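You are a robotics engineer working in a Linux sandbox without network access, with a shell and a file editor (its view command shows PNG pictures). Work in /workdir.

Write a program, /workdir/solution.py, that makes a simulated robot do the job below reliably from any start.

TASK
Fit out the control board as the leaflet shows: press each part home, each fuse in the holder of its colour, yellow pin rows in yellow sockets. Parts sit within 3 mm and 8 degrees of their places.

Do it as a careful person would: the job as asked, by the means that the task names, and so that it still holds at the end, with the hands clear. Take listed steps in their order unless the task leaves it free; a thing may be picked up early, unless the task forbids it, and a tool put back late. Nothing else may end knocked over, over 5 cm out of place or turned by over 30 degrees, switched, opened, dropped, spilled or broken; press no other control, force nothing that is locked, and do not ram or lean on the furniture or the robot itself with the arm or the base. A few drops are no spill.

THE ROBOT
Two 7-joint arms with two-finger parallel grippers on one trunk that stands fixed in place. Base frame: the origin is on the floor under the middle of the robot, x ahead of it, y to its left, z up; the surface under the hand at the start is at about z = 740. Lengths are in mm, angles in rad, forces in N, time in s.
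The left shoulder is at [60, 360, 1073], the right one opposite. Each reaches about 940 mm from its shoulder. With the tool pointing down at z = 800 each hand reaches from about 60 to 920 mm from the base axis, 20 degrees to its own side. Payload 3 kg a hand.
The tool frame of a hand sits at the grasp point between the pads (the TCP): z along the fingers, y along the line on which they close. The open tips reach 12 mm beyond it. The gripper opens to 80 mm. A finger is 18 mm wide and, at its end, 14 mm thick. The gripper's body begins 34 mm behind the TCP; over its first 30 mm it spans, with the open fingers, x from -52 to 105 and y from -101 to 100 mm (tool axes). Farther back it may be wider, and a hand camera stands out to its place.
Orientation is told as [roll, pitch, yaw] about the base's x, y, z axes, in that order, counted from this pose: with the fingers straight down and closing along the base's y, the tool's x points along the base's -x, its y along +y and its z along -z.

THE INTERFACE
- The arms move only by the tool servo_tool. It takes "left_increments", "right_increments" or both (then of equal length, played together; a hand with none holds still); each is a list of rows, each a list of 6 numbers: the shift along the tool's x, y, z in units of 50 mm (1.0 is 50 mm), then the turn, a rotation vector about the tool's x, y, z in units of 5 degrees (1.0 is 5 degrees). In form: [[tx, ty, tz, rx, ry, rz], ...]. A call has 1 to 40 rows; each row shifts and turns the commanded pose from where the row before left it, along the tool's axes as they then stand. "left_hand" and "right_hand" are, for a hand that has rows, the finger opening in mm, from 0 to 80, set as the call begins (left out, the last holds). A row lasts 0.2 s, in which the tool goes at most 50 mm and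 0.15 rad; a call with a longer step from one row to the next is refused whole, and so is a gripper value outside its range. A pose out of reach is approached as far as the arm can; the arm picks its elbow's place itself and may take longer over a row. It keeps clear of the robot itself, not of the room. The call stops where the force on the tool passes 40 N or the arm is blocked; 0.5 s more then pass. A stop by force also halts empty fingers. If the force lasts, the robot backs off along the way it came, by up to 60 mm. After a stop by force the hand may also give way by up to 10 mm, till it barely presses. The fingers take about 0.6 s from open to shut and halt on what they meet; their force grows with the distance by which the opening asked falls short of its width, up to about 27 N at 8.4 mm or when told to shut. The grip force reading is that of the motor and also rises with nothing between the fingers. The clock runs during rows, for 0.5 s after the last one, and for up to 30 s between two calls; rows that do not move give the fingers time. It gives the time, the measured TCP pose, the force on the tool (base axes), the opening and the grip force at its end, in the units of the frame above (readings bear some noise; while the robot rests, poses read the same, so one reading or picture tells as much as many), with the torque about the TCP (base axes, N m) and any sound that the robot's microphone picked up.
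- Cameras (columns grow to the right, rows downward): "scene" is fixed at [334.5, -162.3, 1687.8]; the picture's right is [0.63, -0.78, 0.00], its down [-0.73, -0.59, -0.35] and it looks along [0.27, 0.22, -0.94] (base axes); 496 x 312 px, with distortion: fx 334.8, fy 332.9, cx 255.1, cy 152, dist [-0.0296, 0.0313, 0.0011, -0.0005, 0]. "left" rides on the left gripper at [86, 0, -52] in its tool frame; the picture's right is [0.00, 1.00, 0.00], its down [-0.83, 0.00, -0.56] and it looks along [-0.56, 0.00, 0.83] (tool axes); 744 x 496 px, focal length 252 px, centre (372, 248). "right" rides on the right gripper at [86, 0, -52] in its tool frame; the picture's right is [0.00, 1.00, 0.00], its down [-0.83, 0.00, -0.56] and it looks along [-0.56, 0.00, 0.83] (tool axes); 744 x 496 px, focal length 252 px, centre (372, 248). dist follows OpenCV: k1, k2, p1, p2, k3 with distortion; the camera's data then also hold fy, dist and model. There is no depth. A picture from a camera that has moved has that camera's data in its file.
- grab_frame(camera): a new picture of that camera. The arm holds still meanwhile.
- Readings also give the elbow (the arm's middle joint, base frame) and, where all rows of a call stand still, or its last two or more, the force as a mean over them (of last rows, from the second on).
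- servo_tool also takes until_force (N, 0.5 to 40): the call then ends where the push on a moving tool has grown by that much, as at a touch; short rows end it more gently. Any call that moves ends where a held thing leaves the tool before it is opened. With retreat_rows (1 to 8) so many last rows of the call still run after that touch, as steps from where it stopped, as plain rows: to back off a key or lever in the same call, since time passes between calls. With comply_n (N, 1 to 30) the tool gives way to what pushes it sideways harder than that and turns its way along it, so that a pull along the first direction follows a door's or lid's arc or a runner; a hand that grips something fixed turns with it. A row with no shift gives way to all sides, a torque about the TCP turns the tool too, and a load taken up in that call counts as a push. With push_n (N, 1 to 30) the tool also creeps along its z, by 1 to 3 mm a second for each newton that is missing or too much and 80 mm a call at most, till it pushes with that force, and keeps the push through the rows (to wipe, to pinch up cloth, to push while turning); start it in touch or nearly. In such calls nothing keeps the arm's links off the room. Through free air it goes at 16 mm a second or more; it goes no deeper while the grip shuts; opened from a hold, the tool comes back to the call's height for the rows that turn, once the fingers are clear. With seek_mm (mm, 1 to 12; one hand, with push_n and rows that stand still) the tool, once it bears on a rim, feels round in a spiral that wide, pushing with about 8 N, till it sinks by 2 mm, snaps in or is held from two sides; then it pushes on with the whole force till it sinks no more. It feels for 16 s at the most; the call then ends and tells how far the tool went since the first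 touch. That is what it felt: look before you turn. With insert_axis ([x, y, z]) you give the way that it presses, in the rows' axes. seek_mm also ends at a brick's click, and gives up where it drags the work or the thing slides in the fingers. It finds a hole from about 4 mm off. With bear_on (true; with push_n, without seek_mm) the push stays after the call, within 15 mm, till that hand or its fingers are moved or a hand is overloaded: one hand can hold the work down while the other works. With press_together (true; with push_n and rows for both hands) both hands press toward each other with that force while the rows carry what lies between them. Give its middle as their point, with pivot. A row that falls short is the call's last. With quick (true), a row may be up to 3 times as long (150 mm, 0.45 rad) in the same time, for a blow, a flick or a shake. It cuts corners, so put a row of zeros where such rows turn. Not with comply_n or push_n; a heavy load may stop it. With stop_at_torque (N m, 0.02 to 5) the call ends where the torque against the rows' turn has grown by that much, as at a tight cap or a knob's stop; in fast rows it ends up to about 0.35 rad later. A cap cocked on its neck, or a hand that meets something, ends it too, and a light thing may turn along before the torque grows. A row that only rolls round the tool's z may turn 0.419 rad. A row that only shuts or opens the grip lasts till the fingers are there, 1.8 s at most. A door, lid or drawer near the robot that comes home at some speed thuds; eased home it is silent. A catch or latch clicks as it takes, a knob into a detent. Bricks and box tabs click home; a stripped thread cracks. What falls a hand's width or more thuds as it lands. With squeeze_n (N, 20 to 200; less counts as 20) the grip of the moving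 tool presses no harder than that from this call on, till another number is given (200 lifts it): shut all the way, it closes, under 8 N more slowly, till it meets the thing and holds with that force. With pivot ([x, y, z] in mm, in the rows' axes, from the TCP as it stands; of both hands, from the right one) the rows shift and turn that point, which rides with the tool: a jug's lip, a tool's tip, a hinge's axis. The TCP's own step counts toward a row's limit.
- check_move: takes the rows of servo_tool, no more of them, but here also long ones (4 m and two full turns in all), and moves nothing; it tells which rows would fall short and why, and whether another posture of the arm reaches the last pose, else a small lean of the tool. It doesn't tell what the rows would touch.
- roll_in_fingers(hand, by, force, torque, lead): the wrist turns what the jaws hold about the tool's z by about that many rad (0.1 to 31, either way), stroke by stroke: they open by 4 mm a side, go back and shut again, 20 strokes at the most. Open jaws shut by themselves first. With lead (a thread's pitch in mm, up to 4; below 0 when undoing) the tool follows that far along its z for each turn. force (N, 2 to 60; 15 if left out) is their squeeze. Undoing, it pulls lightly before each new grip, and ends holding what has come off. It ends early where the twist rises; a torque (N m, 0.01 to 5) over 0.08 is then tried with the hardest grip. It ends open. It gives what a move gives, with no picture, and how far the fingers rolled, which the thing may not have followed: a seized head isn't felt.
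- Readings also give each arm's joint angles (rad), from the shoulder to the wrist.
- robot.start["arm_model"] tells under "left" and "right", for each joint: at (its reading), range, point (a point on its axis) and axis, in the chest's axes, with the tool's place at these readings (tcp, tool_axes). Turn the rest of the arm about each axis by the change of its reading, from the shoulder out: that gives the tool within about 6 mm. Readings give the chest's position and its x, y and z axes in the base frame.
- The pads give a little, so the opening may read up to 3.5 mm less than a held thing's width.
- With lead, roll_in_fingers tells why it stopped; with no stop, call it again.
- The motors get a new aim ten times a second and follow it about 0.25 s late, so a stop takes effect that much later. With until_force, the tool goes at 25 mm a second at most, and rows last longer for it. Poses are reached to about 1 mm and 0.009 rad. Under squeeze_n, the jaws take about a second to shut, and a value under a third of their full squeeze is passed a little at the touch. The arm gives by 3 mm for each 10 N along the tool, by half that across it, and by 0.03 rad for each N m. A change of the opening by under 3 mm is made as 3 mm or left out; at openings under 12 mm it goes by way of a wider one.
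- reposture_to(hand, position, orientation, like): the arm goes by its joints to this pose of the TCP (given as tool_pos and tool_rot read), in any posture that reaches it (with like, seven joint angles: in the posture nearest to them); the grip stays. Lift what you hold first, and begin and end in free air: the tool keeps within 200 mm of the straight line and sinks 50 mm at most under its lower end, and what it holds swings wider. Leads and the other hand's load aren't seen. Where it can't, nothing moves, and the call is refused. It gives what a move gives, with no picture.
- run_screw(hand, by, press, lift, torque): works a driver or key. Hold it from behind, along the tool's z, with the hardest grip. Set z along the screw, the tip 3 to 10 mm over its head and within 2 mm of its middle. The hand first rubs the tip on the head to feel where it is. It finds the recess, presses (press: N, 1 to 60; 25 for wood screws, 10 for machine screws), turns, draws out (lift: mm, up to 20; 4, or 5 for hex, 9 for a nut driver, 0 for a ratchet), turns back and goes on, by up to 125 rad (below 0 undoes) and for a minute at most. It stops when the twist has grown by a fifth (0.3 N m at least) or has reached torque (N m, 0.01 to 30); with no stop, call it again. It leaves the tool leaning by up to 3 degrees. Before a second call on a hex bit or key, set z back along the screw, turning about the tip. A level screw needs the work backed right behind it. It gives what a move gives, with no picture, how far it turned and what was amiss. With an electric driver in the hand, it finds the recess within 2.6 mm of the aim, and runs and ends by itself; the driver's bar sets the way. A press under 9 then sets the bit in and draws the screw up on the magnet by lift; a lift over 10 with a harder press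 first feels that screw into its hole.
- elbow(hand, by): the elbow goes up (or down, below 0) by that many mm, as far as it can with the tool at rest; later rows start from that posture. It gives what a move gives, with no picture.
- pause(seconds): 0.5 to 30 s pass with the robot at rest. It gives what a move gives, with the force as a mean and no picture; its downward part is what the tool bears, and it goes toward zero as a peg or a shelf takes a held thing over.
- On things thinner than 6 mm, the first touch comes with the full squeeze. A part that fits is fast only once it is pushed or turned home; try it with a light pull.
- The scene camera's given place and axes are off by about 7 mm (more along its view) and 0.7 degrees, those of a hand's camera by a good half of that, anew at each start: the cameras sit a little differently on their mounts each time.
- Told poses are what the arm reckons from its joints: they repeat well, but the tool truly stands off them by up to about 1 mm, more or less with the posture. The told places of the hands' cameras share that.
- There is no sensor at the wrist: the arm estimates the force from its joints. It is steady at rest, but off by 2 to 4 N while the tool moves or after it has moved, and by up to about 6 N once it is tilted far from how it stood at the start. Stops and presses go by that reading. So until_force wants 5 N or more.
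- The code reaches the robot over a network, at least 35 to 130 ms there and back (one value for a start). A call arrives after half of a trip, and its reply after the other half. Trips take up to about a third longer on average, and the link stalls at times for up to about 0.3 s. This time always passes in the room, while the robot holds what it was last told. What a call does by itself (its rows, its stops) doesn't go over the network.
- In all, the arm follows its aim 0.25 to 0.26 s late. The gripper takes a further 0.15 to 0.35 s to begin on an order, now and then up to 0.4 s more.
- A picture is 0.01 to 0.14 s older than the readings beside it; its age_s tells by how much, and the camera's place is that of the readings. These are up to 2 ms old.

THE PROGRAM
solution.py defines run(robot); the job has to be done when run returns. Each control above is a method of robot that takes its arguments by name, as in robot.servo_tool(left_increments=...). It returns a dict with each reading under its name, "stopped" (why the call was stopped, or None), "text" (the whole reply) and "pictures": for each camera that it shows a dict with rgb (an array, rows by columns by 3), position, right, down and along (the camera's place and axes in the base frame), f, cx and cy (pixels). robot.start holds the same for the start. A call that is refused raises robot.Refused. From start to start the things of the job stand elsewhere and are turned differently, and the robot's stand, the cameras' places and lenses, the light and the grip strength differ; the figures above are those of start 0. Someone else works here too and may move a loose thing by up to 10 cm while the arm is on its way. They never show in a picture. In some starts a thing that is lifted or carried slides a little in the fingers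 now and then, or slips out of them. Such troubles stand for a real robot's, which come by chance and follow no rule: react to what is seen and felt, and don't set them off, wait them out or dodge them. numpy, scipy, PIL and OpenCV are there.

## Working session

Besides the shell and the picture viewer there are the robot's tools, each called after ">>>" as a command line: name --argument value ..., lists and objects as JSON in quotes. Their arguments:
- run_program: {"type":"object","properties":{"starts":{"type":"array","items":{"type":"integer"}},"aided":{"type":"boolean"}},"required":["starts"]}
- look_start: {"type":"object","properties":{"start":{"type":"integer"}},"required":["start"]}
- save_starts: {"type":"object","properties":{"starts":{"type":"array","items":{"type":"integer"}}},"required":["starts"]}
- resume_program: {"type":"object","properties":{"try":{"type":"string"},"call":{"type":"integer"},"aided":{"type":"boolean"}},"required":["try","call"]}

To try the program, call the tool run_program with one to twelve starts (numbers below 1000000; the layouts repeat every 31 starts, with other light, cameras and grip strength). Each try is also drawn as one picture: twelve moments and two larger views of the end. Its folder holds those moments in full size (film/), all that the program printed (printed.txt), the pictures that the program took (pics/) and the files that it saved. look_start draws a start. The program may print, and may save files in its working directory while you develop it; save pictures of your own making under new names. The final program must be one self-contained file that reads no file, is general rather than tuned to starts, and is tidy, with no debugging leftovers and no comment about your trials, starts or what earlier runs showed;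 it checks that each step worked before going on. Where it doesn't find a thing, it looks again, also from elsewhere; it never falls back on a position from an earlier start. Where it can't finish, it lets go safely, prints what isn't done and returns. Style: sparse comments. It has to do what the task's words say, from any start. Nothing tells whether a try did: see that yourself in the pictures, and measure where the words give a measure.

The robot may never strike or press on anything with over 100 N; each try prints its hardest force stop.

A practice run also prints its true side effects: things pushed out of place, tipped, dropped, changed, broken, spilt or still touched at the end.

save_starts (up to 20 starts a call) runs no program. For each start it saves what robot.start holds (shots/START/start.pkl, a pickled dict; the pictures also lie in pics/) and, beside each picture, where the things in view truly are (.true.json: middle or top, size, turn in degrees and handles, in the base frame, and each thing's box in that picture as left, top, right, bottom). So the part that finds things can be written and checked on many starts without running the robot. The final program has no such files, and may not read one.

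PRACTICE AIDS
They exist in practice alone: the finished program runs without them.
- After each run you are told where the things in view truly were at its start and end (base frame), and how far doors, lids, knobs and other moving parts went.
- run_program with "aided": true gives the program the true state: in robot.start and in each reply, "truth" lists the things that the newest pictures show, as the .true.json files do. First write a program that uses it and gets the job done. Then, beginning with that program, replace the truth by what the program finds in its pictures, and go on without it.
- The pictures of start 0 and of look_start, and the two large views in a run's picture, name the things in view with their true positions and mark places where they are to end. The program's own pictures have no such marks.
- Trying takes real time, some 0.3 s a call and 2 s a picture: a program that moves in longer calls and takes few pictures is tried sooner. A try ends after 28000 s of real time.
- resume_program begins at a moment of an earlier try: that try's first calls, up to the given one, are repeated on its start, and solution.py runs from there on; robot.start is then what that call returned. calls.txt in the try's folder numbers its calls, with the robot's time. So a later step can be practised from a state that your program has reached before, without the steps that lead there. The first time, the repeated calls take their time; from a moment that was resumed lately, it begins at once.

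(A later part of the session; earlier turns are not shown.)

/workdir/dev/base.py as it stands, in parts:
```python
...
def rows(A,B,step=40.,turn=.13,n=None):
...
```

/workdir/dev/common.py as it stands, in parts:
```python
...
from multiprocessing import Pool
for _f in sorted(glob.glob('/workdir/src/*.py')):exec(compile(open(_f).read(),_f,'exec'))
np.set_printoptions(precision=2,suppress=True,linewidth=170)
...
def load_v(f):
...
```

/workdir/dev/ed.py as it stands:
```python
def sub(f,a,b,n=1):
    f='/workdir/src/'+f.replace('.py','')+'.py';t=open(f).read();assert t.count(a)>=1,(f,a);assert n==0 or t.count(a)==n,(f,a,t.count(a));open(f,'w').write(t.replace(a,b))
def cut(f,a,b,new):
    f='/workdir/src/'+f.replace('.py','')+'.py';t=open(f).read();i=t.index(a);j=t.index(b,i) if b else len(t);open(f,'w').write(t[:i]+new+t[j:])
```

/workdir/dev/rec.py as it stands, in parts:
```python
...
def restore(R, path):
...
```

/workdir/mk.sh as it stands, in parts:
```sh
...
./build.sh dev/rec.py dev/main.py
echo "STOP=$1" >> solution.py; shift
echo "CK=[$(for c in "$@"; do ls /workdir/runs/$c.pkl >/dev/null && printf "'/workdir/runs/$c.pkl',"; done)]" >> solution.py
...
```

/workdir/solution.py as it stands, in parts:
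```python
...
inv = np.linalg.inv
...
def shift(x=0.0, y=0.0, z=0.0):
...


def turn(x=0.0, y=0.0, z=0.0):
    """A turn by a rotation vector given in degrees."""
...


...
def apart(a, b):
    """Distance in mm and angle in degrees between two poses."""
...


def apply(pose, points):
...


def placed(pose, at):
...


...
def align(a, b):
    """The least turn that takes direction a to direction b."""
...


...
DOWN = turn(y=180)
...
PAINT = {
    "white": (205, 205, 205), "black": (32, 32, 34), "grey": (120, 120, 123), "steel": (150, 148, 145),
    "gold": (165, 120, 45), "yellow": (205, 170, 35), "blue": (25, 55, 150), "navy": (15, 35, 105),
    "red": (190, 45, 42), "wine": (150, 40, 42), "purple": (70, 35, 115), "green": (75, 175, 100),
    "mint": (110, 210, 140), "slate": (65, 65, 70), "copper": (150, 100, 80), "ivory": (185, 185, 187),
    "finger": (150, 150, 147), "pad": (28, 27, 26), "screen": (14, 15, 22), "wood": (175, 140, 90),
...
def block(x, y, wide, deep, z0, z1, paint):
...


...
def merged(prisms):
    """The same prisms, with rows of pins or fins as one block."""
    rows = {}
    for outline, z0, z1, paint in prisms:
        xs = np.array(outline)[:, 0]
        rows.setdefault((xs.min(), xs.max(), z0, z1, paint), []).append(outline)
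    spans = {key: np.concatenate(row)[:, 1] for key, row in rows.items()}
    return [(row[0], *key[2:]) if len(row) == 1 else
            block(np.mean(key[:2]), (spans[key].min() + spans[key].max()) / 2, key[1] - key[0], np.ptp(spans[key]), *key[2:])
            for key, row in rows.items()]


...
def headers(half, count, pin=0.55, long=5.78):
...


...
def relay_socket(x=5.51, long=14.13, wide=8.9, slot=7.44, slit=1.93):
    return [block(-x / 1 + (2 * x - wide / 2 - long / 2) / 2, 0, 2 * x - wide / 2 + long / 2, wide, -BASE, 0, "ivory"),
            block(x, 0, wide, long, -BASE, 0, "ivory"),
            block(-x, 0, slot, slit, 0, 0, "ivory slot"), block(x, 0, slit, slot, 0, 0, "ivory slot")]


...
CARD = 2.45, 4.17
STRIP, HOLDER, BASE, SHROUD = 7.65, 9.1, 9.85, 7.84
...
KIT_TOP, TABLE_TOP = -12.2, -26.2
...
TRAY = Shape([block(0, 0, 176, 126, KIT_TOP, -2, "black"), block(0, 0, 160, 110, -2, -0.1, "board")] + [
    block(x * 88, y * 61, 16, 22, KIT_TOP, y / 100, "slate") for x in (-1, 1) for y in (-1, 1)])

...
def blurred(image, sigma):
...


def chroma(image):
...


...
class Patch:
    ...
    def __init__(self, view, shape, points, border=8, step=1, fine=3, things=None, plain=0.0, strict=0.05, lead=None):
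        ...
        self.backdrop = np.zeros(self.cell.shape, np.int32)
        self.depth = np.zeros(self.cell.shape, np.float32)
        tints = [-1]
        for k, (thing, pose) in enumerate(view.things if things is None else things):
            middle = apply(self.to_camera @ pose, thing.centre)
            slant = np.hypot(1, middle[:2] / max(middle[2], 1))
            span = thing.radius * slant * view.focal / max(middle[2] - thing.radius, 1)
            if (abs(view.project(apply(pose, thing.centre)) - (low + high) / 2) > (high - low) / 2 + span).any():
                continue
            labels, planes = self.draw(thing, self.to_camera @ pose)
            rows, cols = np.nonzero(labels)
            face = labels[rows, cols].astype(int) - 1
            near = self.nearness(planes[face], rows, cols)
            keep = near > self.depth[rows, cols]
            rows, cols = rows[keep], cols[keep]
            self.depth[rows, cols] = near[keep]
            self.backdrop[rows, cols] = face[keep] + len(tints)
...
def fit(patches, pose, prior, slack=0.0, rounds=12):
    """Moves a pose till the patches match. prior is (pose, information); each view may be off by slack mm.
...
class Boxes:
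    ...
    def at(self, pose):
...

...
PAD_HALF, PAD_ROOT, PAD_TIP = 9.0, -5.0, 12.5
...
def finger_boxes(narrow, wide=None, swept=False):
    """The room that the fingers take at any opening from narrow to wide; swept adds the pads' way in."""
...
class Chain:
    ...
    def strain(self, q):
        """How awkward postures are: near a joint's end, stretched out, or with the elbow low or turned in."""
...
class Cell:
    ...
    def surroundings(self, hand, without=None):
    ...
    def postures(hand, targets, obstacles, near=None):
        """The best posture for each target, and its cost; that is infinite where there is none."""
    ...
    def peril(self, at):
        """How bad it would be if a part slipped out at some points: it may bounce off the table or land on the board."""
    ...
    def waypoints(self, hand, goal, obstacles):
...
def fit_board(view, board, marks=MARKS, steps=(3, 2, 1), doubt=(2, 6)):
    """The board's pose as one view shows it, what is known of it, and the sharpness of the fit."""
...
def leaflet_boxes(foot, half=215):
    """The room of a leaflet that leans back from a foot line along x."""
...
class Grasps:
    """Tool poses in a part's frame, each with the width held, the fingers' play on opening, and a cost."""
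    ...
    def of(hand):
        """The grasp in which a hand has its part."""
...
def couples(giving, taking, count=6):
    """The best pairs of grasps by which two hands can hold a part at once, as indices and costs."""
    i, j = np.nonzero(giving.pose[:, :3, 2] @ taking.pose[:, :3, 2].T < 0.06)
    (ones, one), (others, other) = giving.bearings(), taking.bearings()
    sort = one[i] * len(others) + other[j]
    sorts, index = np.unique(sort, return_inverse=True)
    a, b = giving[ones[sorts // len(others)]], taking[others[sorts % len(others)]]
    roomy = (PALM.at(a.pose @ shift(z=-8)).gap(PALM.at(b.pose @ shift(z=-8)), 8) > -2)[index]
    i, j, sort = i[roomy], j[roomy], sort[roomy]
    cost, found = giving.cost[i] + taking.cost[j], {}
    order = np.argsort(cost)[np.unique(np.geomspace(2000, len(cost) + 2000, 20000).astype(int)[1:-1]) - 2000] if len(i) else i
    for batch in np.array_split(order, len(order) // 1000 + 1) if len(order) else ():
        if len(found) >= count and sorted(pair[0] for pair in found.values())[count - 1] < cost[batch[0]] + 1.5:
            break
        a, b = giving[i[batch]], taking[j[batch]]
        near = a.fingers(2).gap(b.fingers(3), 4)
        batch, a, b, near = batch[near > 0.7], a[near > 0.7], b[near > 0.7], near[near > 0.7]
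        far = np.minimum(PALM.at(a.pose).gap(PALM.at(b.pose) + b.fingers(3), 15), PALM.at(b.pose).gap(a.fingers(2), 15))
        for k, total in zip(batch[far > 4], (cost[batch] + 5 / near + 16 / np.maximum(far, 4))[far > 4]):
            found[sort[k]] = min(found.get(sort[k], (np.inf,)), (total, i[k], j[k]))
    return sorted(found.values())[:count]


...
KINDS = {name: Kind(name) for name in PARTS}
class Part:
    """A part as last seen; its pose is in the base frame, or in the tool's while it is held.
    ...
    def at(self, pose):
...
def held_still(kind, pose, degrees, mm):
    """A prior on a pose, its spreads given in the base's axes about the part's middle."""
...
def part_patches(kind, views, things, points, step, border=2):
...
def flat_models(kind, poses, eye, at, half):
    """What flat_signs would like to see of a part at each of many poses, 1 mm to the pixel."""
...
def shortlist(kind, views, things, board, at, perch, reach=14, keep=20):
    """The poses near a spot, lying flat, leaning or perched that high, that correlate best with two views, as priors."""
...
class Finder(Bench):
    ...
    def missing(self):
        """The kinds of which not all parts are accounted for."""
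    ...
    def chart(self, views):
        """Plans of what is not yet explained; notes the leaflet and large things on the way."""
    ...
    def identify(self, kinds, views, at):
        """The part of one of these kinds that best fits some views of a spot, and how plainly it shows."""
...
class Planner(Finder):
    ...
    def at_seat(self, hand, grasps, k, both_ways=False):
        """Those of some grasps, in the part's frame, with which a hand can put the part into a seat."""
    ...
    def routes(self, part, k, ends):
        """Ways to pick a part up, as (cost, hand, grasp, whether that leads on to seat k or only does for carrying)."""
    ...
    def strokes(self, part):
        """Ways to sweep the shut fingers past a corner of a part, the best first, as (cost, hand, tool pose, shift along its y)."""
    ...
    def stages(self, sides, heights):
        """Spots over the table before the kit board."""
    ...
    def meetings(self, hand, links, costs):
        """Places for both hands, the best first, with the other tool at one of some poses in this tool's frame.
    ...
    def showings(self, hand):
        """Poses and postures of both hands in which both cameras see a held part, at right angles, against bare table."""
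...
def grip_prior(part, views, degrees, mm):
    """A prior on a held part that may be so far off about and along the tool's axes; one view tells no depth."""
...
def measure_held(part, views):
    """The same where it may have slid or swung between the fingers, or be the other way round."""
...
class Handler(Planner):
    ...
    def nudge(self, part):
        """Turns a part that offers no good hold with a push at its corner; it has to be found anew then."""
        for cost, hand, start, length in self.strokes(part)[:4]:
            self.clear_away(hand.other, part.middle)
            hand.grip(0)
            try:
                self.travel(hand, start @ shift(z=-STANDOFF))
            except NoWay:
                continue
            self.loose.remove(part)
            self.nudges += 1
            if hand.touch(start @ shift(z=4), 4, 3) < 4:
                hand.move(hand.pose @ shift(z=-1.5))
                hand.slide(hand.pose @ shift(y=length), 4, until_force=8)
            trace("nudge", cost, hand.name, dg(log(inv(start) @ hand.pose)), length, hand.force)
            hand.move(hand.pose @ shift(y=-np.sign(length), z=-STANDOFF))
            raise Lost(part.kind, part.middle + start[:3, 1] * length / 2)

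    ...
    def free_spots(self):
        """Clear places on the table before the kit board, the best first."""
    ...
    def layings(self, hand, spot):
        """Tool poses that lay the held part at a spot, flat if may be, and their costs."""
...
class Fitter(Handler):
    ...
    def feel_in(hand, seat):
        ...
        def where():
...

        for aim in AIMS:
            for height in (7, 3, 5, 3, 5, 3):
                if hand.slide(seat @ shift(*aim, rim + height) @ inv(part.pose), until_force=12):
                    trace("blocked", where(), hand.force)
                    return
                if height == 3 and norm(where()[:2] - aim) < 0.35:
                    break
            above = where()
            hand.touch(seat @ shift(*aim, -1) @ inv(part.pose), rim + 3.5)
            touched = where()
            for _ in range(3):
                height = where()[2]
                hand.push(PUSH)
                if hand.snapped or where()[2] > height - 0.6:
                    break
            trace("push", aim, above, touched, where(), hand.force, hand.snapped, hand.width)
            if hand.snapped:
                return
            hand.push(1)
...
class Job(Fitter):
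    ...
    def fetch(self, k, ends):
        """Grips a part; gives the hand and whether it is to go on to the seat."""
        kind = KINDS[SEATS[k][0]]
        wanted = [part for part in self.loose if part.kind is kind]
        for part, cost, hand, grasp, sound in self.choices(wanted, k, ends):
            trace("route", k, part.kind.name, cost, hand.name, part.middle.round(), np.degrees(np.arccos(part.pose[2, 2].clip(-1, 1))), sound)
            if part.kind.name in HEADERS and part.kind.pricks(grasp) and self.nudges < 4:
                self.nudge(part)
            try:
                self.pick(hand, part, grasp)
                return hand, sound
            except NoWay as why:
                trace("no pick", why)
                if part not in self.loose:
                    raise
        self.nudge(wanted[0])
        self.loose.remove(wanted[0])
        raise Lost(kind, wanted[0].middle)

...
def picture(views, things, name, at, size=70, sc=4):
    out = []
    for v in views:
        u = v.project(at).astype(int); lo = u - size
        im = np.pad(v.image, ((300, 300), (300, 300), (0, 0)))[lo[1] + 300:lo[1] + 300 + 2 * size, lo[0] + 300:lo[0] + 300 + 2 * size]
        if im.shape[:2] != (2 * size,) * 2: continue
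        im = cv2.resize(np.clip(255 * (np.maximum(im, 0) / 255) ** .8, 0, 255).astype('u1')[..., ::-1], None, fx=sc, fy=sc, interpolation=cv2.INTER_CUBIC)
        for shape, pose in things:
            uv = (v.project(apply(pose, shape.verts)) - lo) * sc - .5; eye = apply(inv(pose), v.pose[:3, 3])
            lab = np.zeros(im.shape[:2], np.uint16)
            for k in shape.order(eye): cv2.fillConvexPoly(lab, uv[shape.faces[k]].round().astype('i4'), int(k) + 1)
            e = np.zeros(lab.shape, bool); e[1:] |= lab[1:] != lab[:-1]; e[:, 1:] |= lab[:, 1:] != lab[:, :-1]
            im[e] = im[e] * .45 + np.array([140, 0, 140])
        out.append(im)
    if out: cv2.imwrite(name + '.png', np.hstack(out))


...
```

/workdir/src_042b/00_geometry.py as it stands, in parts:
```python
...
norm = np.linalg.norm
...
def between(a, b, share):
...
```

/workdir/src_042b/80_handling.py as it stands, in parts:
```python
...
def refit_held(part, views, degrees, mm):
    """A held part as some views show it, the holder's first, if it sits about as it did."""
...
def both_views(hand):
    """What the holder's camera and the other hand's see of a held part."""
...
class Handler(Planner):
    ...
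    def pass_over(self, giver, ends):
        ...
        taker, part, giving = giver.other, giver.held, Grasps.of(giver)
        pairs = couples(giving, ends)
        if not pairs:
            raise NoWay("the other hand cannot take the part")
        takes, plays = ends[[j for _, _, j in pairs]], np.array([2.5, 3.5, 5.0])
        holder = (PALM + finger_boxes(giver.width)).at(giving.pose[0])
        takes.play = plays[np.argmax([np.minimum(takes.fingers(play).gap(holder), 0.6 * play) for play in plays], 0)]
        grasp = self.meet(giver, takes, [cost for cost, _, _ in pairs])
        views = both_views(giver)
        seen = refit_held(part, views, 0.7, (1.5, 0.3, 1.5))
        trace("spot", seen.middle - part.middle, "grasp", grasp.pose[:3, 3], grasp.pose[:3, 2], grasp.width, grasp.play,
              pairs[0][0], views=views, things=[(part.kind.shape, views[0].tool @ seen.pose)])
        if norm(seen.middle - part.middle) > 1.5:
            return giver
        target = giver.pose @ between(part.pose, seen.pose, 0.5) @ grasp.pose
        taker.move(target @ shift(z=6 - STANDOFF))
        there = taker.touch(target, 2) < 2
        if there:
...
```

View /workdir/v/a.png

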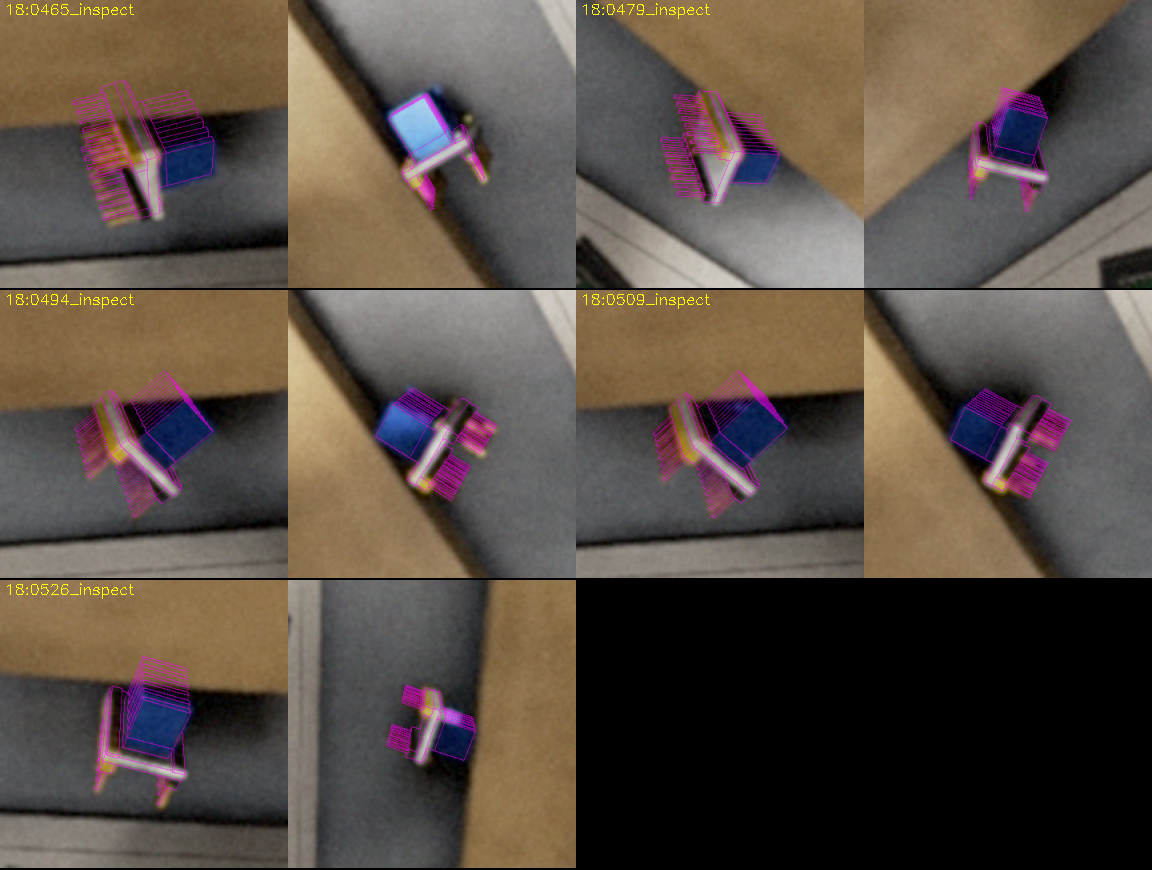

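```bash
cd /workdir && rm -rf src_042b && python3 - <<'E'
exec(open('/workdir/dev/ed.py').read())
sub('80_handling','''        views = both_views(giver)
        seen = refit_held(part, views, 0.7, (1.5, 0.3, 1.5))
''','''        views = both_views(giver)
        if norm(refit_held(part, views[:1], 0.7, (2, 0.3, 2)).middle - part.middle) > 1.3:
            return giver
        seen = refit_held(part, views, 0.7, (1.5, 0.3, 1.5))
''')
sub('80_handling','''        if norm(seen.middle - part.middle) > 1.5:
            return giver
        target = giver.pose @ between(part.pose, seen.pose, 0.5) @ grasp.pose
''','''        share = 0.5 * (norm(seen.middle - part.middle) < 4)
        target = giver.pose @ between(part.pose, seen.pose, share) @ grasp.pose
''')
E
diff -r src src_042; awk 'length>120{print FILENAME":"FNR": "length}' src/*.py | wc -l; awk 'length>130{print FILENAME":"FNR": "$0}' src/*.py | grep -v trace; python3 -c "import pyflakes" ; python3 --version; sed -n 45,56p src/20_vision.py
```

```text
diff -r src/80_handling.py src_042/80_handling.py
153,154d152
<         if norm(refit_held(part, views[:1], 0.7, (2, 0.3, 2)).middle - part.middle) > 1.3:
<             return giver
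158,159c156,158
<         share = 0.5 * (norm(seen.middle - part.middle) < 4)
<         target = giver.pose @ between(part.pose, seen.pose, share) @ grasp.pose
---
>         if norm(seen.middle - part.middle) > 1.5:
>             return giver
>         target = giver.pose @ between(part.pose, seen.pose, 0.5) @ grasp.pose
48
src/65_parts.py:211:     for patch in part_patches(kind, views, things, np.concatenate([apply(part.pose @ like, kind.outline.verts) for like in likes]), 1, 6):
src/65_parts.py:288:     shades = blurred(np.r_[np.zeros((1, 4)), np.c_[sorts[1:, 0] + 1, paints.mean(1) / 100, np.cos(tints), np.sin(tints)]].astype(np.float32)[sheets], 0.6)
src/70_finder.py:74:         found = part and score > (0.55 if part.kind.hue == "any" else 0.28) and all(norm(part.middle - spot) > 7 for spot in taken)
src/75_routes.py:58:         """Ways to sweep the shut fingers past a corner of a part, the best first, as (cost, hand, tool pose, shift along its y)."""
src/75_routes.py:68:             ahead = np.array([shift(*(4 * side * tool[:3, 0] - 14 * way * tool[:3, 1]) * (-1, -1, 0) + (0, 0, 8)) for tool in tools])
src/80_handling.py:28:         patches = part_patches(kind, views, [], np.concatenate([apply(pose, kind.outline.verts) for pose in poses + first]), step, 6)
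src/85_seating.py:21:             board, _, sharp = fit_board(view, start @ shift(z=rise), marks, doubt=(3, 6) if stage else ((0.1, 0.1, 1), (3, 3, 0.5)))
src/85_seating.py:119:         tools = np.array([top @ turn(z=yaw) @ DOWN @ shift(x, y) for yaw in range(0, 360, 45) for x in (0, -3, 3) for y in (0, -4, 4)])
Python 3.13.15

def lattice(pose, xs, ys):
    x, y = np.meshgrid(xs, ys)
    return apply(pose, np.stack([x, y, 0 * x], -1))


class View:
    """A picture with the pose of its camera; things that stand in it are listed as (shape, pose)."""

    def __init__(self, image, pose, focal, centre, blur=1.0, things=()):
        self.image, self.pose, self.focal, self.centre = image, pose, focal, np.array(centre, float)
        self.blur, self.things = blur, list(things)Traceback (most recent call last):
  File "<string>", line 1, in <module>
    import pyflakes
ModuleNotFoundError: No module named 'pyflakes'
```

```bash
cd /workdir && awk 'length>120{print FILENAME":"FNR": "$0}' src/*.py | grep -v 'trace(' | cut -c5-
```

```text
10_shapes.py:39:             block(np.mean(key[:2]), (spans[key].min() + spans[key].max()) / 2, key[1] - key[0], np.ptp(spans[key]), *key[2:])
15_models.py:9:         prisms += [block(x, 0, 2.26, count * 2.54, 0, low, paint), block(x, 0, 2.06, count * 2.54, high, high + 0.5, paint)]
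15_models.py:15:     return headers(6.35, 8) + [block(0, 0, 15.33, 20.29, *CARD, "white"), block(0, 0, wide, deep, CARD[1], root, "navy")] + [
15_models.py:44:                                                 block(side * 3.8, -deep / 2 - 1 / 20, 4.08, 1 / 10, 2.94, 7.96, "slate"))]
15_models.py:49:         block(x, 0, 3.9, count * 2.54 + 1.11, -STRIP, 0, paint), block(x, 0, 1.61, count * 2.54 - 0.69, 0, 0, paint + " slot"))]
20_vision.py:41:     excess = warmth - np.clip(warmth, np.where(wooden > 0.99, 0.5, -0.25) * limit, np.where(wooden < 0.01, 0.5, 1.9) * limit)
20_vision.py:86:         rays = np.dstack([(np.dstack([cols, rows]) + 0.5 - self.centre) / self.focal, np.ones_like(rows)]) @ camera[:3, :3].T
20_vision.py:182:         return cost + weight * ((chroma((cover @ paints + ground).reshape(self.image.shape)) - chroma(self.image)) ** 2).sum()
45_hands.py:79:         """Moves gently to a pose or a touch; tells by how many mm it fell short. A stop earlier than that is tried again."""
50_cell.py:38:         cost = np.where(found, hand.chain.strain(q) + 0.25 * abs(q - near).max(1) + 0.1 * norm(q - near, axis=1), np.inf)
50_cell.py:55:         """How bad it would be if a part slipped out at some points: it may bounce off the table or land on the board."""
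50_cell.py:72:         targets += [[placed(tool, at) for tool, at in zip(tools, np.broadcast_to(spot, straight.shape))] for spot in spots]
55_calibrate.py:37:                 cv2.fillConvexPoly(plan, np.round(np.add(outline, at[:2]) + (87.5, 62.5)).astype(np.int32), PAINT[paint])
60_bench.py:38:         leaflet = leaflet_boxes(board @ shift(0, 130, TABLE_TOP), 330) if self.foot is None else leaflet_boxes(self.foot)
62_grasps.py:24:         return Grasps(*(np.concatenate([getattr(self, key), getattr(other, key)]) for key in ("pose", "width", "cost", "play")))
62_grasps.py:34:         return finger_boxes(self.width, self.width + 2 * (self.play if play is None else play), swept=True).at(self.pose)
62_grasps.py:46:     u, z = (grid.ravel() for grid in np.meshgrid(np.arange(-21 + cell / 2, 21, cell), np.arange(-12 + cell / 2, 24, cell)))
62_grasps.py:125:     order = np.argsort(cost)[np.unique(np.geomspace(2000, len(cost) + 2000, 20000).astype(int)[1:-1]) - 2000] if len(i) else i
65_parts.py:191:         return fit(patches, part.pose, held_still(part.kind, part.pose, 1, 0.7), 0.4, 4)[1] / part.kind.shape.radius ** 0.5
65_parts.py:211:     for patch in part_patches(kind, views, things, np.concatenate([apply(part.pose @ like, kind.outline.verts) for like in likes]), 1, 6):
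65_parts.py:288:     shades = blurred(np.r_[np.zeros((1, 4)), np.c_[sorts[1:, 0] + 1, paints.mean(1) / 100, np.cos(tints), np.sin(tints)]].astype(np.float32)[sheets], 0.6)
65_parts.py:294:     """The poses near a spot, lying flat, leaning or perched that high, that correlate best with two views, as priors."""
65_parts.py:309:         match = np.concatenate([flat_models(kind, some, eye, at, half) @ windows.T for some in np.array_split(poses, 12)])
65_parts.py:341:     """The foot of the leaflet in the board's frame: the longest line in a plan of evidence that has clear table before it."""
70_finder.py:8:         known = [part.kind.name for part in self.loose + list(self.seated.values()) + [h.held for h in self.hands] if part]
70_finder.py:55:             priors = [prior for hidden, perch in ways for prior in shortlist(kind, views, hidden, self.board, at, perch)]
70_finder.py:74:         found = part and score > (0.55 if part.kind.hue == "any" else 0.28) and all(norm(part.middle - spot) > 7 for spot in taken)
70_finder.py:104:         self.loose = [part for part in self.loose if all(kind is part.kind or kind.hue != part.kind.hue for kind in missing)]
75_routes.py:58:         """Ways to sweep the shut fingers past a corner of a part, the best first, as (cost, hand, tool pose, shift along its y)."""
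75_routes.py:64:             tools = np.array([middle @ turn(z=yaw) @ DOWN @ turn(y=lean) @ shift(side * (PAD_HALF + 4), -way * (length + 8))
75_routes.py:68:             ahead = np.array([shift(*(4 * side * tool[:3, 0] - 14 * way * tool[:3, 1]) * (-1, -1, 0) + (0, 0, 8)) for tool in tools])
75_routes.py:83:         """The best few of many pairs of poses that the two arms can take at once, each as its number and two postures."""
75_routes.py:99:             if len(best) < 4 and all(np.divide(apart(others[keep[n]], others[k]), (50, 30)).max() > 1 for k, _, _ in best):
75_routes.py:109:         places = np.array([shift(*spot) @ turned for spot in self.stages((-70, 0, 70), (55, 80, 115, 170)) for turned in turns])
75_routes.py:114:         cost = np.array(costs)[number] + 0.6 * self.peril(tools[:, :3, 3]) + np.where(rise < 0.3, np.maximum(rise, -0.2), np.inf)
75_routes.py:118:         """Poses and postures of both hands in which both cameras see a held part, at right angles, against bare table."""
75_routes.py:126:             link = shift(*middle + 105 * way) @ align((0, 0, 1), -way) @ turn(z=roll) @ turn(x=-18) @ inv(hand.other.mount)
80_handling.py:26:     prior, first = grip_prior(part, views, (4, 15, 4), (4, 0.6, 4)), [tool @ refit_held(part, views, (1, 3, 1), (2, 0.4, 2)).pose]
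80_handling.py:28:         patches = part_patches(kind, views, [], np.concatenate([apply(pose, kind.outline.verts) for pose in poses + first]), step, 6)
80_handling.py:29:         fits = sorted((fit(patches, pose, prior, 0.15, 8) for pose in poses + first * (step < 3)), key=lambda found: found[1])
80_handling.py:189:         costs = drop + 5 * (1 + tools[:, 2, 2]) + 0.4 * (np.array(rests + anyhow)[:, 2] @ np.r_[kind.weight, 1] - spot[2])
85_seating.py:21:             board, _, sharp = fit_board(view, start @ shift(z=rise), marks, doubt=(3, 6) if stage else ((0.1, 0.1, 1), (3, 3, 0.5)))
85_seating.py:88:         """Lifts the part off bit by bit, unless it is deep and holds fast or the board comes along: then it is in its socket."""
85_seating.py:119:         tools = np.array([top @ turn(z=yaw) @ DOWN @ shift(x, y) for yaw in range(0, 360, 45) for x in (0, -3, 3) for y in (0, -4, 4)])
90_job.py:19:             yield from sorted(((part, *way) for part in group for way in self.routes(part, k, ends)), key=lambda way: way[1])[:5]
```

```bash
cd /workdir && cp -r src src_043pre && python3 - <<'E'
exec(open('/workdir/dev/ed.py').read())
sub('10_shapes','''    spans = {key: np.concatenate(row)[:, 1] for key, row in rows.items()}
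    return [(row[0], *key[2:]) if len(row) == 1 else
            block(np.mean(key[:2]), (spans[key].min() + spans[key].max()) / 2, key[1] - key[0], np.ptp(spans[key]), *key[2:])
            for key, row in rows.items()]
''','''    out = []
    for (x0, x1, *rest), row in rows.items():
        ys = np.concatenate(row)[:, 1]
        whole = block((x0 + x1) / 2, (ys.min() + ys.max()) / 2, x1 - x0, np.ptp(ys), *rest)
        out.append((row[0], *rest) if len(row) == 1 else whole)
    return out
''')
sub('15_models','''        prisms += [block(x, 0, 2.26, count * 2.54, 0, low, paint), block(x, 0, 2.06, count * 2.54, high, high + 0.5, paint)]
''','''        prisms += [block(x, 0, 2.26, count * 2.54, 0, low, paint),
                   block(x, 0, 2.06, count * 2.54, high, high + 0.5, paint)]
''')
sub('15_models','''    return headers(6.35, 8) + [block(0, 0, 15.33, 20.29, *CARD, "white"), block(0, 0, wide, deep, CARD[1], root, "navy")] + [
        block(0, k * (deep - fin), wide, fin, root, 15.5, "navy") for k in np.linspace(-1, 1, 6) / 2]
''','''    fins = [block(0, k * (deep - fin), wide, fin, root, 15.5, "navy") for k in np.linspace(-1, 1, 6) / 2]
    return headers(6.35, 8) + [
        block(0, 0, 15.33, 20.29, *CARD, "white"), block(0, 0, wide, deep, CARD[1], root, "navy")] + fins
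''')
sub('15_models','-deep / 2 - 1 / 20, 4.08, 1 / 10,','-deep / 2 - 0.05, 4.08, 0.1,')
sub('15_models','''        block(x, 0, 3.9, count * 2.54 + 1.11, -STRIP, 0, paint), block(x, 0, 1.61, count * 2.54 - 0.69, 0, 0, paint + " slot"))]
''','''        block(x, 0, 3.9, count * 2.54 + 1.11, -STRIP, 0, paint),
        block(x, 0, 1.61, count * 2.54 - 0.69, 0, 0, paint + " slot"))]
''')
sub('15_models','block(-x / 1 + (2 * x - wide / 2 - long / 2) / 2, 0,','block(-(wide + long) / 4, 0,')
sub('15_models','KIT_TOP, y / 100, "slate")','KIT_TOP, 0, "slate")')
sub('20_vision','''    excess = warmth - np.clip(warmth, np.where(wooden > 0.99, 0.5, -0.25) * limit, np.where(wooden < 0.01, 0.5, 1.9) * limit)
''','''    least, most = np.where(wooden > 0.99, 0.5, -0.25), np.where(wooden < 0.01, 0.5, 1.9)
    excess = warmth - np.clip(warmth, least * limit, most * limit)
''')
sub('20_vision','''        rays = np.dstack([(np.dstack([cols, rows]) + 0.5 - self.centre) / self.focal, np.ones_like(rows)]) @ camera[:3, :3].T
''','''        slopes = (np.dstack([cols, rows]) + 0.5 - self.centre) / self.focal
        rays = np.dstack([slopes, np.ones_like(rows)]) @ camera[:3, :3].T
''')
sub('20_vision','''        return cost + weight * ((chroma((cover @ paints + ground).reshape(self.image.shape)) - chroma(self.image)) ** 2).sum()
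''','''        drawn = (cover @ paints + ground).reshape(self.image.shape)
        return cost + weight * ((chroma(drawn) - chroma(self.image)) ** 2).sum()
''')
sub('45_hands','"""Moves gently to a pose or a touch; tells by how many mm it fell short. A stop earlier than that is tried again."""','"""Moves gently to a pose or a touch, twice if the touch comes early; tells by how many mm it fell short."""')
sub('50_cell','''        cost = np.where(found, hand.chain.strain(q) + 0.25 * abs(q - near).max(1) + 0.1 * norm(q - near, axis=1), np.inf)
''','''        cost = hand.chain.strain(q) + 0.25 * abs(q - near).max(1) + 0.1 * norm(q - near, axis=1)
        cost[~found] = np.inf
''')
sub('50_cell','"""How bad it would be if a part slipped out at some points: it may bounce off the table or land on the board."""','"""How bad it would be if a part slipped out at some points: it may leave the table or land on the board."""')
sub('50_cell','''        targets += [[placed(tool, at) for tool, at in zip(tools, np.broadcast_to(spot, straight.shape))] for spot in spots]
''','''        targets += [list(map(placed, tools, np.broadcast_to(spot, straight.shape))) for spot in spots]
''')
sub('55_calibrate','''                cv2.fillConvexPoly(plan, np.round(np.add(outline, at[:2]) + (87.5, 62.5)).astype(np.int32), PAINT[paint])
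''','''                corners = np.round(np.add(outline, at[:2]) + (87.5, 62.5)).astype(np.int32)
                cv2.fillConvexPoly(plan, corners, PAINT[paint])
''')
sub('60_bench','''        leaflet = leaflet_boxes(board @ shift(0, 130, TABLE_TOP), 330) if self.foot is None else leaflet_boxes(self.foot)
''','''        unseen = leaflet_boxes(board @ shift(0, 130, TABLE_TOP), 330)
        leaflet = unseen if self.foot is None else leaflet_boxes(self.foot)
''')
sub('62_grasps','''        return Grasps(*(np.concatenate([getattr(self, key), getattr(other, key)]) for key in ("pose", "width", "cost", "play")))
''','''        fields = "pose", "width", "cost", "play"
        return Grasps(*(np.concatenate([getattr(self, key), getattr(other, key)]) for key in fields))
''')
sub('62_grasps','''        return finger_boxes(self.width, self.width + 2 * (self.play if play is None else play), swept=True).at(self.pose)
''','''        play = self.play if play is None else play
        return finger_boxes(self.width, self.width + 2 * play, swept=True).at(self.pose)
''')
sub('62_grasps','''    u, z = (grid.ravel() for grid in np.meshgrid(np.arange(-21 + cell / 2, 21, cell), np.arange(-12 + cell / 2, 24, cell)))
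''','''    u, z = map(np.ravel, np.meshgrid(np.arange(-21 + cell / 2, 21, cell), np.arange(-12 + cell / 2, 24, cell)))
''')
sub('62_grasps','''    cost, found = giving.cost[i] + taking.cost[j], {}
    order = np.argsort(cost)[np.unique(np.geomspace(2000, len(cost) + 2000, 20000).astype(int)[1:-1]) - 2000] if len(i) else i
    for batch in np.array_split(order, len(order) // 1000 + 1) if len(order) else ():
''','''    if not len(i):
        return []
    cost, found = giving.cost[i] + taking.cost[j], {}
    order = np.argsort(cost)[np.unique(np.geomspace(2000, len(cost) + 2000, 20000).astype(int)[1:-1]) - 2000]
    for batch in np.array_split(order, len(order) // 1000 + 1):
''')
sub('65_parts','''        return fit(patches, part.pose, held_still(part.kind, part.pose, 1, 0.7), 0.4, 4)[1] / part.kind.shape.radius ** 0.5
''','''        cost = fit(patches, part.pose, held_still(part.kind, part.pose, 1, 0.7), 0.4, 4)[1]
        return cost / part.kind.shape.radius ** 0.5
''')
sub('65_parts','''    for patch in part_patches(kind, views, things, np.concatenate([apply(part.pose @ like, kind.outline.verts) for like in likes]), 1, 6):
''','''    window = np.concatenate([apply(part.pose @ like, kind.outline.verts) for like in likes])
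    for patch in part_patches(kind, views, things, window, 1, 6):
''')
sub('65_parts','''    shades = blurred(np.r_[np.zeros((1, 4)), np.c_[sorts[1:, 0] + 1, paints.mean(1) / 100, np.cos(tints), np.sin(tints)]].astype(np.float32)[sheets], 0.6)
''','''    tones = np.r_[np.zeros((1, 4)), np.c_[sorts[1:, 0] + 1, paints.mean(1) / 100, np.cos(tints), np.sin(tints)]]
    shades = blurred(tones.astype(np.float32)[sheets], 0.6)
''')
sub('65_parts','"""The poses near a spot, lying flat, leaning or perched that high, that correlate best with two views, as priors."""','"""The poses near a spot, lying flat, leaning or perched that high, that best match two views, as priors."""')
sub('65_parts','''        match = np.concatenate([flat_models(kind, some, eye, at, half) @ windows.T for some in np.array_split(poses, 12)])
        match = match.reshape(len(poses), 2 * reach + 1, -1)
''','''        matches = [flat_models(kind, some, eye, at, half) @ windows.T for some in np.array_split(poses, 12)]
        match = np.concatenate(matches).reshape(len(poses), 2 * reach + 1, -1)
''')
sub('65_parts','''"""The foot of the leaflet in the board's frame: the longest line in a plan of evidence that has clear table before it."""''','''"""The leaflet's foot in the board's frame: the longest line in a plan that has clear table before it."""''')
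sub('70_finder','''        known = [part.kind.name for part in self.loose + list(self.seated.values()) + [h.held for h in self.hands] if part]
''','''        parts = self.loose + list(self.seated.values()) + [hand.held for hand in self.hands if hand.held]
        known = [part.kind.name for part in parts]
''')
sub('70_finder','''            priors = [prior for hidden, perch in ways for prior in shortlist(kind, views, hidden, self.board, at, perch)]
''','''            priors = sum((shortlist(kind, views, hidden, self.board, at, perch) for hidden, perch in ways), [])
''')
sub('70_finder','''        found = part and score > (0.55 if part.kind.hue == "any" else 0.28) and all(norm(part.middle - spot) > 7 for spot in taken)
''','''        plain = part and score > (0.55 if part.kind.hue == "any" else 0.28)
        found = plain and all(norm(part.middle - spot) > 7 for spot in taken)
''')
sub('70_finder','''        self.loose = [part for part in self.loose if all(kind is part.kind or kind.hue != part.kind.hue for kind in missing)]
''','''        self.loose = [part for part in self.loose
                      if all(kind is part.kind or kind.hue != part.kind.hue for kind in missing)]
''')
sub('75_routes','"""Ways to sweep the shut fingers past a corner of a part, the best first, as (cost, hand, tool pose, shift along its y)."""','"""Ways to sweep the shut fingers past a part\'s corner, the best first: cost, hand, pose, shift along y."""')
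sub('75_routes','''            tools = np.array([middle @ turn(z=yaw) @ DOWN @ turn(y=lean) @ shift(side * (PAD_HALF + 4), -way * (length + 8))
''','''            beside = shift(side * (PAD_HALF + 4), -way * (length + 8))
            tools = np.array([middle @ turn(z=yaw) @ DOWN @ turn(y=lean) @ beside
''')
sub('75_routes','''            ahead = np.array([shift(*(4 * side * tool[:3, 0] - 14 * way * tool[:3, 1]) * (-1, -1, 0) + (0, 0, 8)) for tool in tools])
''','''            ahead = np.array([shift(*14 * way * tool[:2, 1] - 4 * side * tool[:2, 0], 8) for tool in tools])
''')
sub('75_routes','"""The best few of many pairs of poses that the two arms can take at once, each as its number and two postures."""','"""The best few of many pairs of poses that the arms can take at once, each as its number and two postures."""')
sub('75_routes','''            if len(best) < 4 and all(np.divide(apart(others[keep[n]], others[k]), (50, 30)).max() > 1 for k, _, _ in best):
''','''            fresh = (np.divide(apart(others[keep[n]], others[k]), (50, 30)).max() > 1 for k, _, _ in best)
            if len(best) < 4 and all(fresh):
''')
sub('75_routes','''        places = np.array([shift(*spot) @ turned for spot in self.stages((-70, 0, 70), (55, 80, 115, 170)) for turned in turns])
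''','''        spots = self.stages((-70, 0, 70), (55, 80, 115, 170))
        places = np.array([shift(*spot) @ turned for spot in spots for turned in turns])
''')
sub('75_routes','''        cost = np.array(costs)[number] + 0.6 * self.peril(tools[:, :3, 3]) + np.where(rise < 0.3, np.maximum(rise, -0.2), np.inf)
''','''        cost = np.array(costs)[number] + 0.6 * self.peril(tools[:, :3, 3])
        cost += np.where(rise < 0.3, np.maximum(rise, -0.2), np.inf)
''')
sub('75_routes','"""Poses and postures of both hands in which both cameras see a held part, at right angles, against bare table."""','"""Poses and postures of both hands in which their cameras see a held part crosswise, against bare table."""')
sub('75_routes','''            link = shift(*middle + 105 * way) @ align((0, 0, 1), -way) @ turn(z=roll) @ turn(x=-18) @ inv(hand.other.mount)
''','''            camera = shift(*middle + 105 * way) @ align((0, 0, 1), -way) @ turn(z=roll) @ turn(x=-18)
            link = camera @ inv(hand.other.mount)
''')
sub('80_handling','''    prior, first = grip_prior(part, views, (4, 15, 4), (4, 0.6, 4)), [tool @ refit_held(part, views, (1, 3, 1), (2, 0.4, 2)).pose]
''','''    prior = grip_prior(part, views, (4, 15, 4), (4, 0.6, 4))
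    first = [tool @ refit_held(part, views, (1, 3, 1), (2, 0.4, 2)).pose]
''')
sub('80_handling','''        patches = part_patches(kind, views, [], np.concatenate([apply(pose, kind.outline.verts) for pose in poses + first]), step, 6)
        fits = sorted((fit(patches, pose, prior, 0.15, 8) for pose in poses + first * (step < 3)), key=lambda found: found[1])
        poses = [pose for pose, _, _ in fits[:keep]]
''','''        window = np.concatenate([apply(pose, kind.outline.verts) for pose in poses + first])
        patches = part_patches(kind, views, [], window, step, 6)
        fits = [fit(patches, pose, prior, 0.15, 8) for pose in poses + first * (step < 3)]
        poses = [pose for pose, _, _ in sorted(fits, key=lambda found: found[1])[:keep]]
''')
sub('80_handling','''        costs = drop + 5 * (1 + tools[:, 2, 2]) + 0.4 * (np.array(rests + anyhow)[:, 2] @ np.r_[kind.weight, 1] - spot[2])
''','''        heights = np.array(rests + anyhow)[:, 2] @ np.r_[kind.weight, 1] - spot[2]
        costs = drop + 5 * (1 + tools[:, 2, 2]) + 0.4 * heights
''')
sub('85_seating','''            board, _, sharp = fit_board(view, start @ shift(z=rise), marks, doubt=(3, 6) if stage else ((0.1, 0.1, 1), (3, 3, 0.5)))
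''','''            doubt = (3, 6) if stage else ((0.1, 0.1, 1), (3, 3, 0.5))
            board, _, sharp = fit_board(view, start @ shift(z=rise), marks, doubt=doubt)
''')
sub('85_seating','"""Lifts the part off bit by bit, unless it is deep and holds fast or the board comes along: then it is in its socket."""','"""Lifts the part off bit by bit, unless it is in its socket: deep and fast, or taking the board along."""')
sub('85_seating','''        tools = np.array([top @ turn(z=yaw) @ DOWN @ shift(x, y) for yaw in range(0, 360, 45) for x in (0, -3, 3) for y in (0, -4, 4)])
''','''        tools = np.array([top @ turn(z=yaw) @ DOWN @ shift(x, y)
                          for yaw, x, y in product(range(0, 360, 45), (0, -3, 3), (0, -4, 4))])
''')
sub('90_job','''            yield from sorted(((part, *way) for part in group for way in self.routes(part, k, ends)), key=lambda way: way[1])[:5]
''','''            ways = [(part, *way) for part in group for way in self.routes(part, k, ends)]
            yield from sorted(ways, key=lambda way: way[1])[:5]
''')
E
cat > final.py <<'E'
"""final.py: solution.py = src/*.py without the trace calls"""
import ast,glob,re,sys
t=''.join(open(f).read() for f in sorted(glob.glob('/workdir/src/*.py')))
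lines=t.split('\n');tree=ast.parse(t)
def is_trace(n):return isinstance(n,ast.Expr) and isinstance(n.value,ast.Call) and getattr(n.value.func,'id','')=='trace'
for node in ast.walk(tree):
    for field in('body','orelse'):
        body=getattr(node,field,None)
        if isinstance(body,list):
            for n in body:
                if is_trace(n):
                    for i in range(n.lineno-1,n.end_lineno):lines[i]=None
                    if len(body)==1:lines[n.lineno-1]=' '*n.col_offset+'continue'
    if isinstance(node,ast.ExceptHandler) and node.name:
        used=[m for n in node.body if not is_trace(n) for m in ast.walk(n) if isinstance(m,ast.Name) and m.id==node.name]
        if not used:lines[node.lineno-1]=lines[node.lineno-1].replace(' as '+node.name,'')
t='\n'.join(l for l in lines if l is not None)
for a,b in(('            above = where()\n',''),('            touched = where()\n',''),('for cost, hand, start, length in','for _, hand, start, length in'),('for part, cost, hand, grasp, sound in','for part, _, hand, grasp, sound in')):
    assert t.count(a)==1,a;t=t.replace(a,b)
open('/workdir/solution.py','w').write(t)
# checks
import builtins,symtable
tree=ast.parse(t)
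top={n.id for n in ast.walk(tree) if isinstance(n,ast.Name) and isinstance(n.ctx,ast.Store)}|{n.name for n in ast.walk(tree) if isinstance(n,(ast.FunctionDef,ast.ClassDef))}
ns={};exec(compile(t,'solution','exec'),ns)
def walk(s):
    for y in s.get_symbols():
        if y.is_global() and y.is_referenced() and y.get_name() not in ns and not hasattr(builtins,y.get_name()):print('UNDEFINED',s.get_name(),y.get_name())
    for c in s.get_children():walk(c)
walk(symtable.symtable(t,'s','exec'))
for f in ast.walk(tree):
    if isinstance(f,ast.FunctionDef):
        st={n.id for n in ast.walk(f) if isinstance(n,ast.Name) and isinstance(n.ctx,ast.Store)}|{a.arg for a in f.args.args}
        ld={n.id for n in ast.walk(f) if isinstance(n,ast.Name) and isinstance(n.ctx,ast.Load)}
        if st-ld-{'_','self'}:print('unused local',f.name,st-ld-{'_','self'})
loads={n.id for n in ast.walk(tree) if isinstance(n,ast.Name) and isinstance(n.ctx,ast.Load)}|{n.attr for n in ast.walk(tree) if isinstance(n,ast.Attribute) and isinstance(n.ctx,ast.Load)}
defs={k for k in ns if not k.startswith('__')}|{n.name for n in ast.walk(tree) if isinstance(n,ast.FunctionDef) and not n.name.startswith('__')}|{n.attr for n in ast.walk(tree) if isinstance(n,ast.Attribute) and isinstance(n.ctx,ast.Store)}
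print('never read',defs-loads-{'run'})
print('long',[i+1 for i,l in enumerate(t.split('\n')) if len(l)>120],'lines',t.count('\n'),re.findall(r'trace|open\(|pickle|truth|\bdg\b',t))
E
python3 final.py
```

```text
UNDEFINED top k
UNDEFINED top prisms
UNDEFINED top at
UNDEFINED top x
UNDEFINED top y
UNDEFINED top side
UNDEFINED top paint
UNDEFINED top shape
UNDEFINED top lead
UNDEFINED top name
never read set()
long [] lines 2585 []
```

```bash
cd /workdir && sed -n 1,4p dev/common.py && sed -n 46,48p dev/common.py && cat > dev/t_same.py <<'E'
import sys,glob,pickle,time,numpy as np,types
def load(text,name):
    m=types.ModuleType(name);sys.modules[name]=m;exec(text+open('/workdir/dev/rec.py').read(),m.__dict__);m.trace=lambda *a,**k:None
    exec(''.join(open('/workdir/dev/common.py').readlines()[52:59]),m.__dict__);return m
A=load(''.join(open(f).read() for f in sorted(glob.glob('/workdir/src_043pre/*.py'))),'A');B=load(open('/workdir/solution.py').read(),'B')
def res(m):
    class N:start={}
    o=[k.shape.verts for k in m.KINDS.values()]+[k.outline.verts for k in m.KINDS.values()]+[s.verts for s,_ in m.MARKS]+[m.TRAY.verts]
    b=m.restore(N,'/workdir/runs/042_start18/ck449.pkl');h=b.hands[0]
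    part=[p for p in b.loose if p.kind.name=='driver'][0]
    o+=[np.array([w[2] for w in b.strokes(part)]),np.array([w[0] for w in b.strokes(part)])]
    ends={h:b.at_seat(h,m.KINDS['plug'].grasps,9,True) for h in b.hands}
    plug=[p for p in b.loose if p.kind.name=='plug'][0];r=b.routes(plug,9,ends);o+=[np.array([w[0] for w in r])]
    o+=[np.array([s[0] for s in b.showings(h)])]
    h.held=plug.at(m.inv(r[0][2].pose));h.span=14
    o+=[np.nan_to_num(b.layings(h,b.free_spots()[0])[1],posinf=99)]
    t=ends[h.other];pr=m.couples(m.Grasps.of(h),t);o+=[np.array(pr)]
    if pr:o+=[np.array([x[1] for x in b.meetings(h,h.held.pose@t[[j for _,_,j in pr]].pose,[c for c,_,_ in pr])])]
    o+=[b.waypoints(h,h.joints+.3,b.surroundings(h))];h.held=None
    vs,kind,pose,_,_=m.load_v('/workdir/runs/042_start18/v0479_inspect.pkl');b.loose.remove(part)
    p,s=b.identify([kind],vs,m.apply(pose,kind.shape.centre));o+=[p.pose,np.array([s,p.lead,len(b.missing())])]
    o+=[b.chart(vs)[0]['any']]
    vs,kind,pose,_,_=m.load_v('/workdir/runs/042_start18/v0544_gauge.pkl');p=m.measure_held(m.Part(kind,m.inv(vs[0].tool)@m.shift(1,1,1)@pose),vs);o+=[p.pose,np.array(p.lead)]
    return o
for i,(a,b) in enumerate(zip(res(A),res(B))):
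    d=abs(a-b).max() if a.shape==b.shape and a.size else (a.shape,b.shape)
    if not isinstance(d,float) or d>1e-9:print(i,d)
print(i+1,'compared')
E
export OMP_NUM_THREADS=1; time python3 dev/t_same.py; sed -n '/^class Handler/,/^def run/p' solution.py | sed -n '1,400p' | grep -n -B3 -A3 "continue" | head -80
```

```text
import pickle,time,sys,glob,os,re
from multiprocessing import Pool
for _f in sorted(glob.glob('/workdir/src/*.py')):exec(compile(open(_f).read(),_f,'exec'))
np.set_printoptions(precision=2,suppress=True,linewidth=170)
def ck(run,name):
    class R:start={}
    return restore(R,f'/workdir/runs/{run}/{name}.pkl')
31 0.01
42 0.0
45 compared
42-            try:
43-                self.travel(hand, start @ shift(z=-STANDOFF))
44-            except NoWay:
45:                continue
46-            self.loose.remove(part)
47-            self.nudges += 1
48-            if hand.touch(start @ shift(z=4), 4, 3) < 4:
--
60-                try:
61-                    return self.bring_together(hand, *place)
62-                except NoWay:
63:                    continue
64-        raise NoWay("the hands find no place to look at the part")
65-
66-    def gauge(self, hand):
--
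88-                taker.grip(takes.width[n] + 2 * takes.play[n])
89-                return takes[n]
90-            except NoWay:
91:                continue
92-        raise NoWay("the hands find no place to meet")
93-
94-    def pass_over(self, giver, ends):
real	0m36.596s
user	0m34.952s
sys	0m1.580s
```

```bash
cd /workdir && cp -r src src_043 && cp solution.py final_043.py
```

```text
(no output)
```

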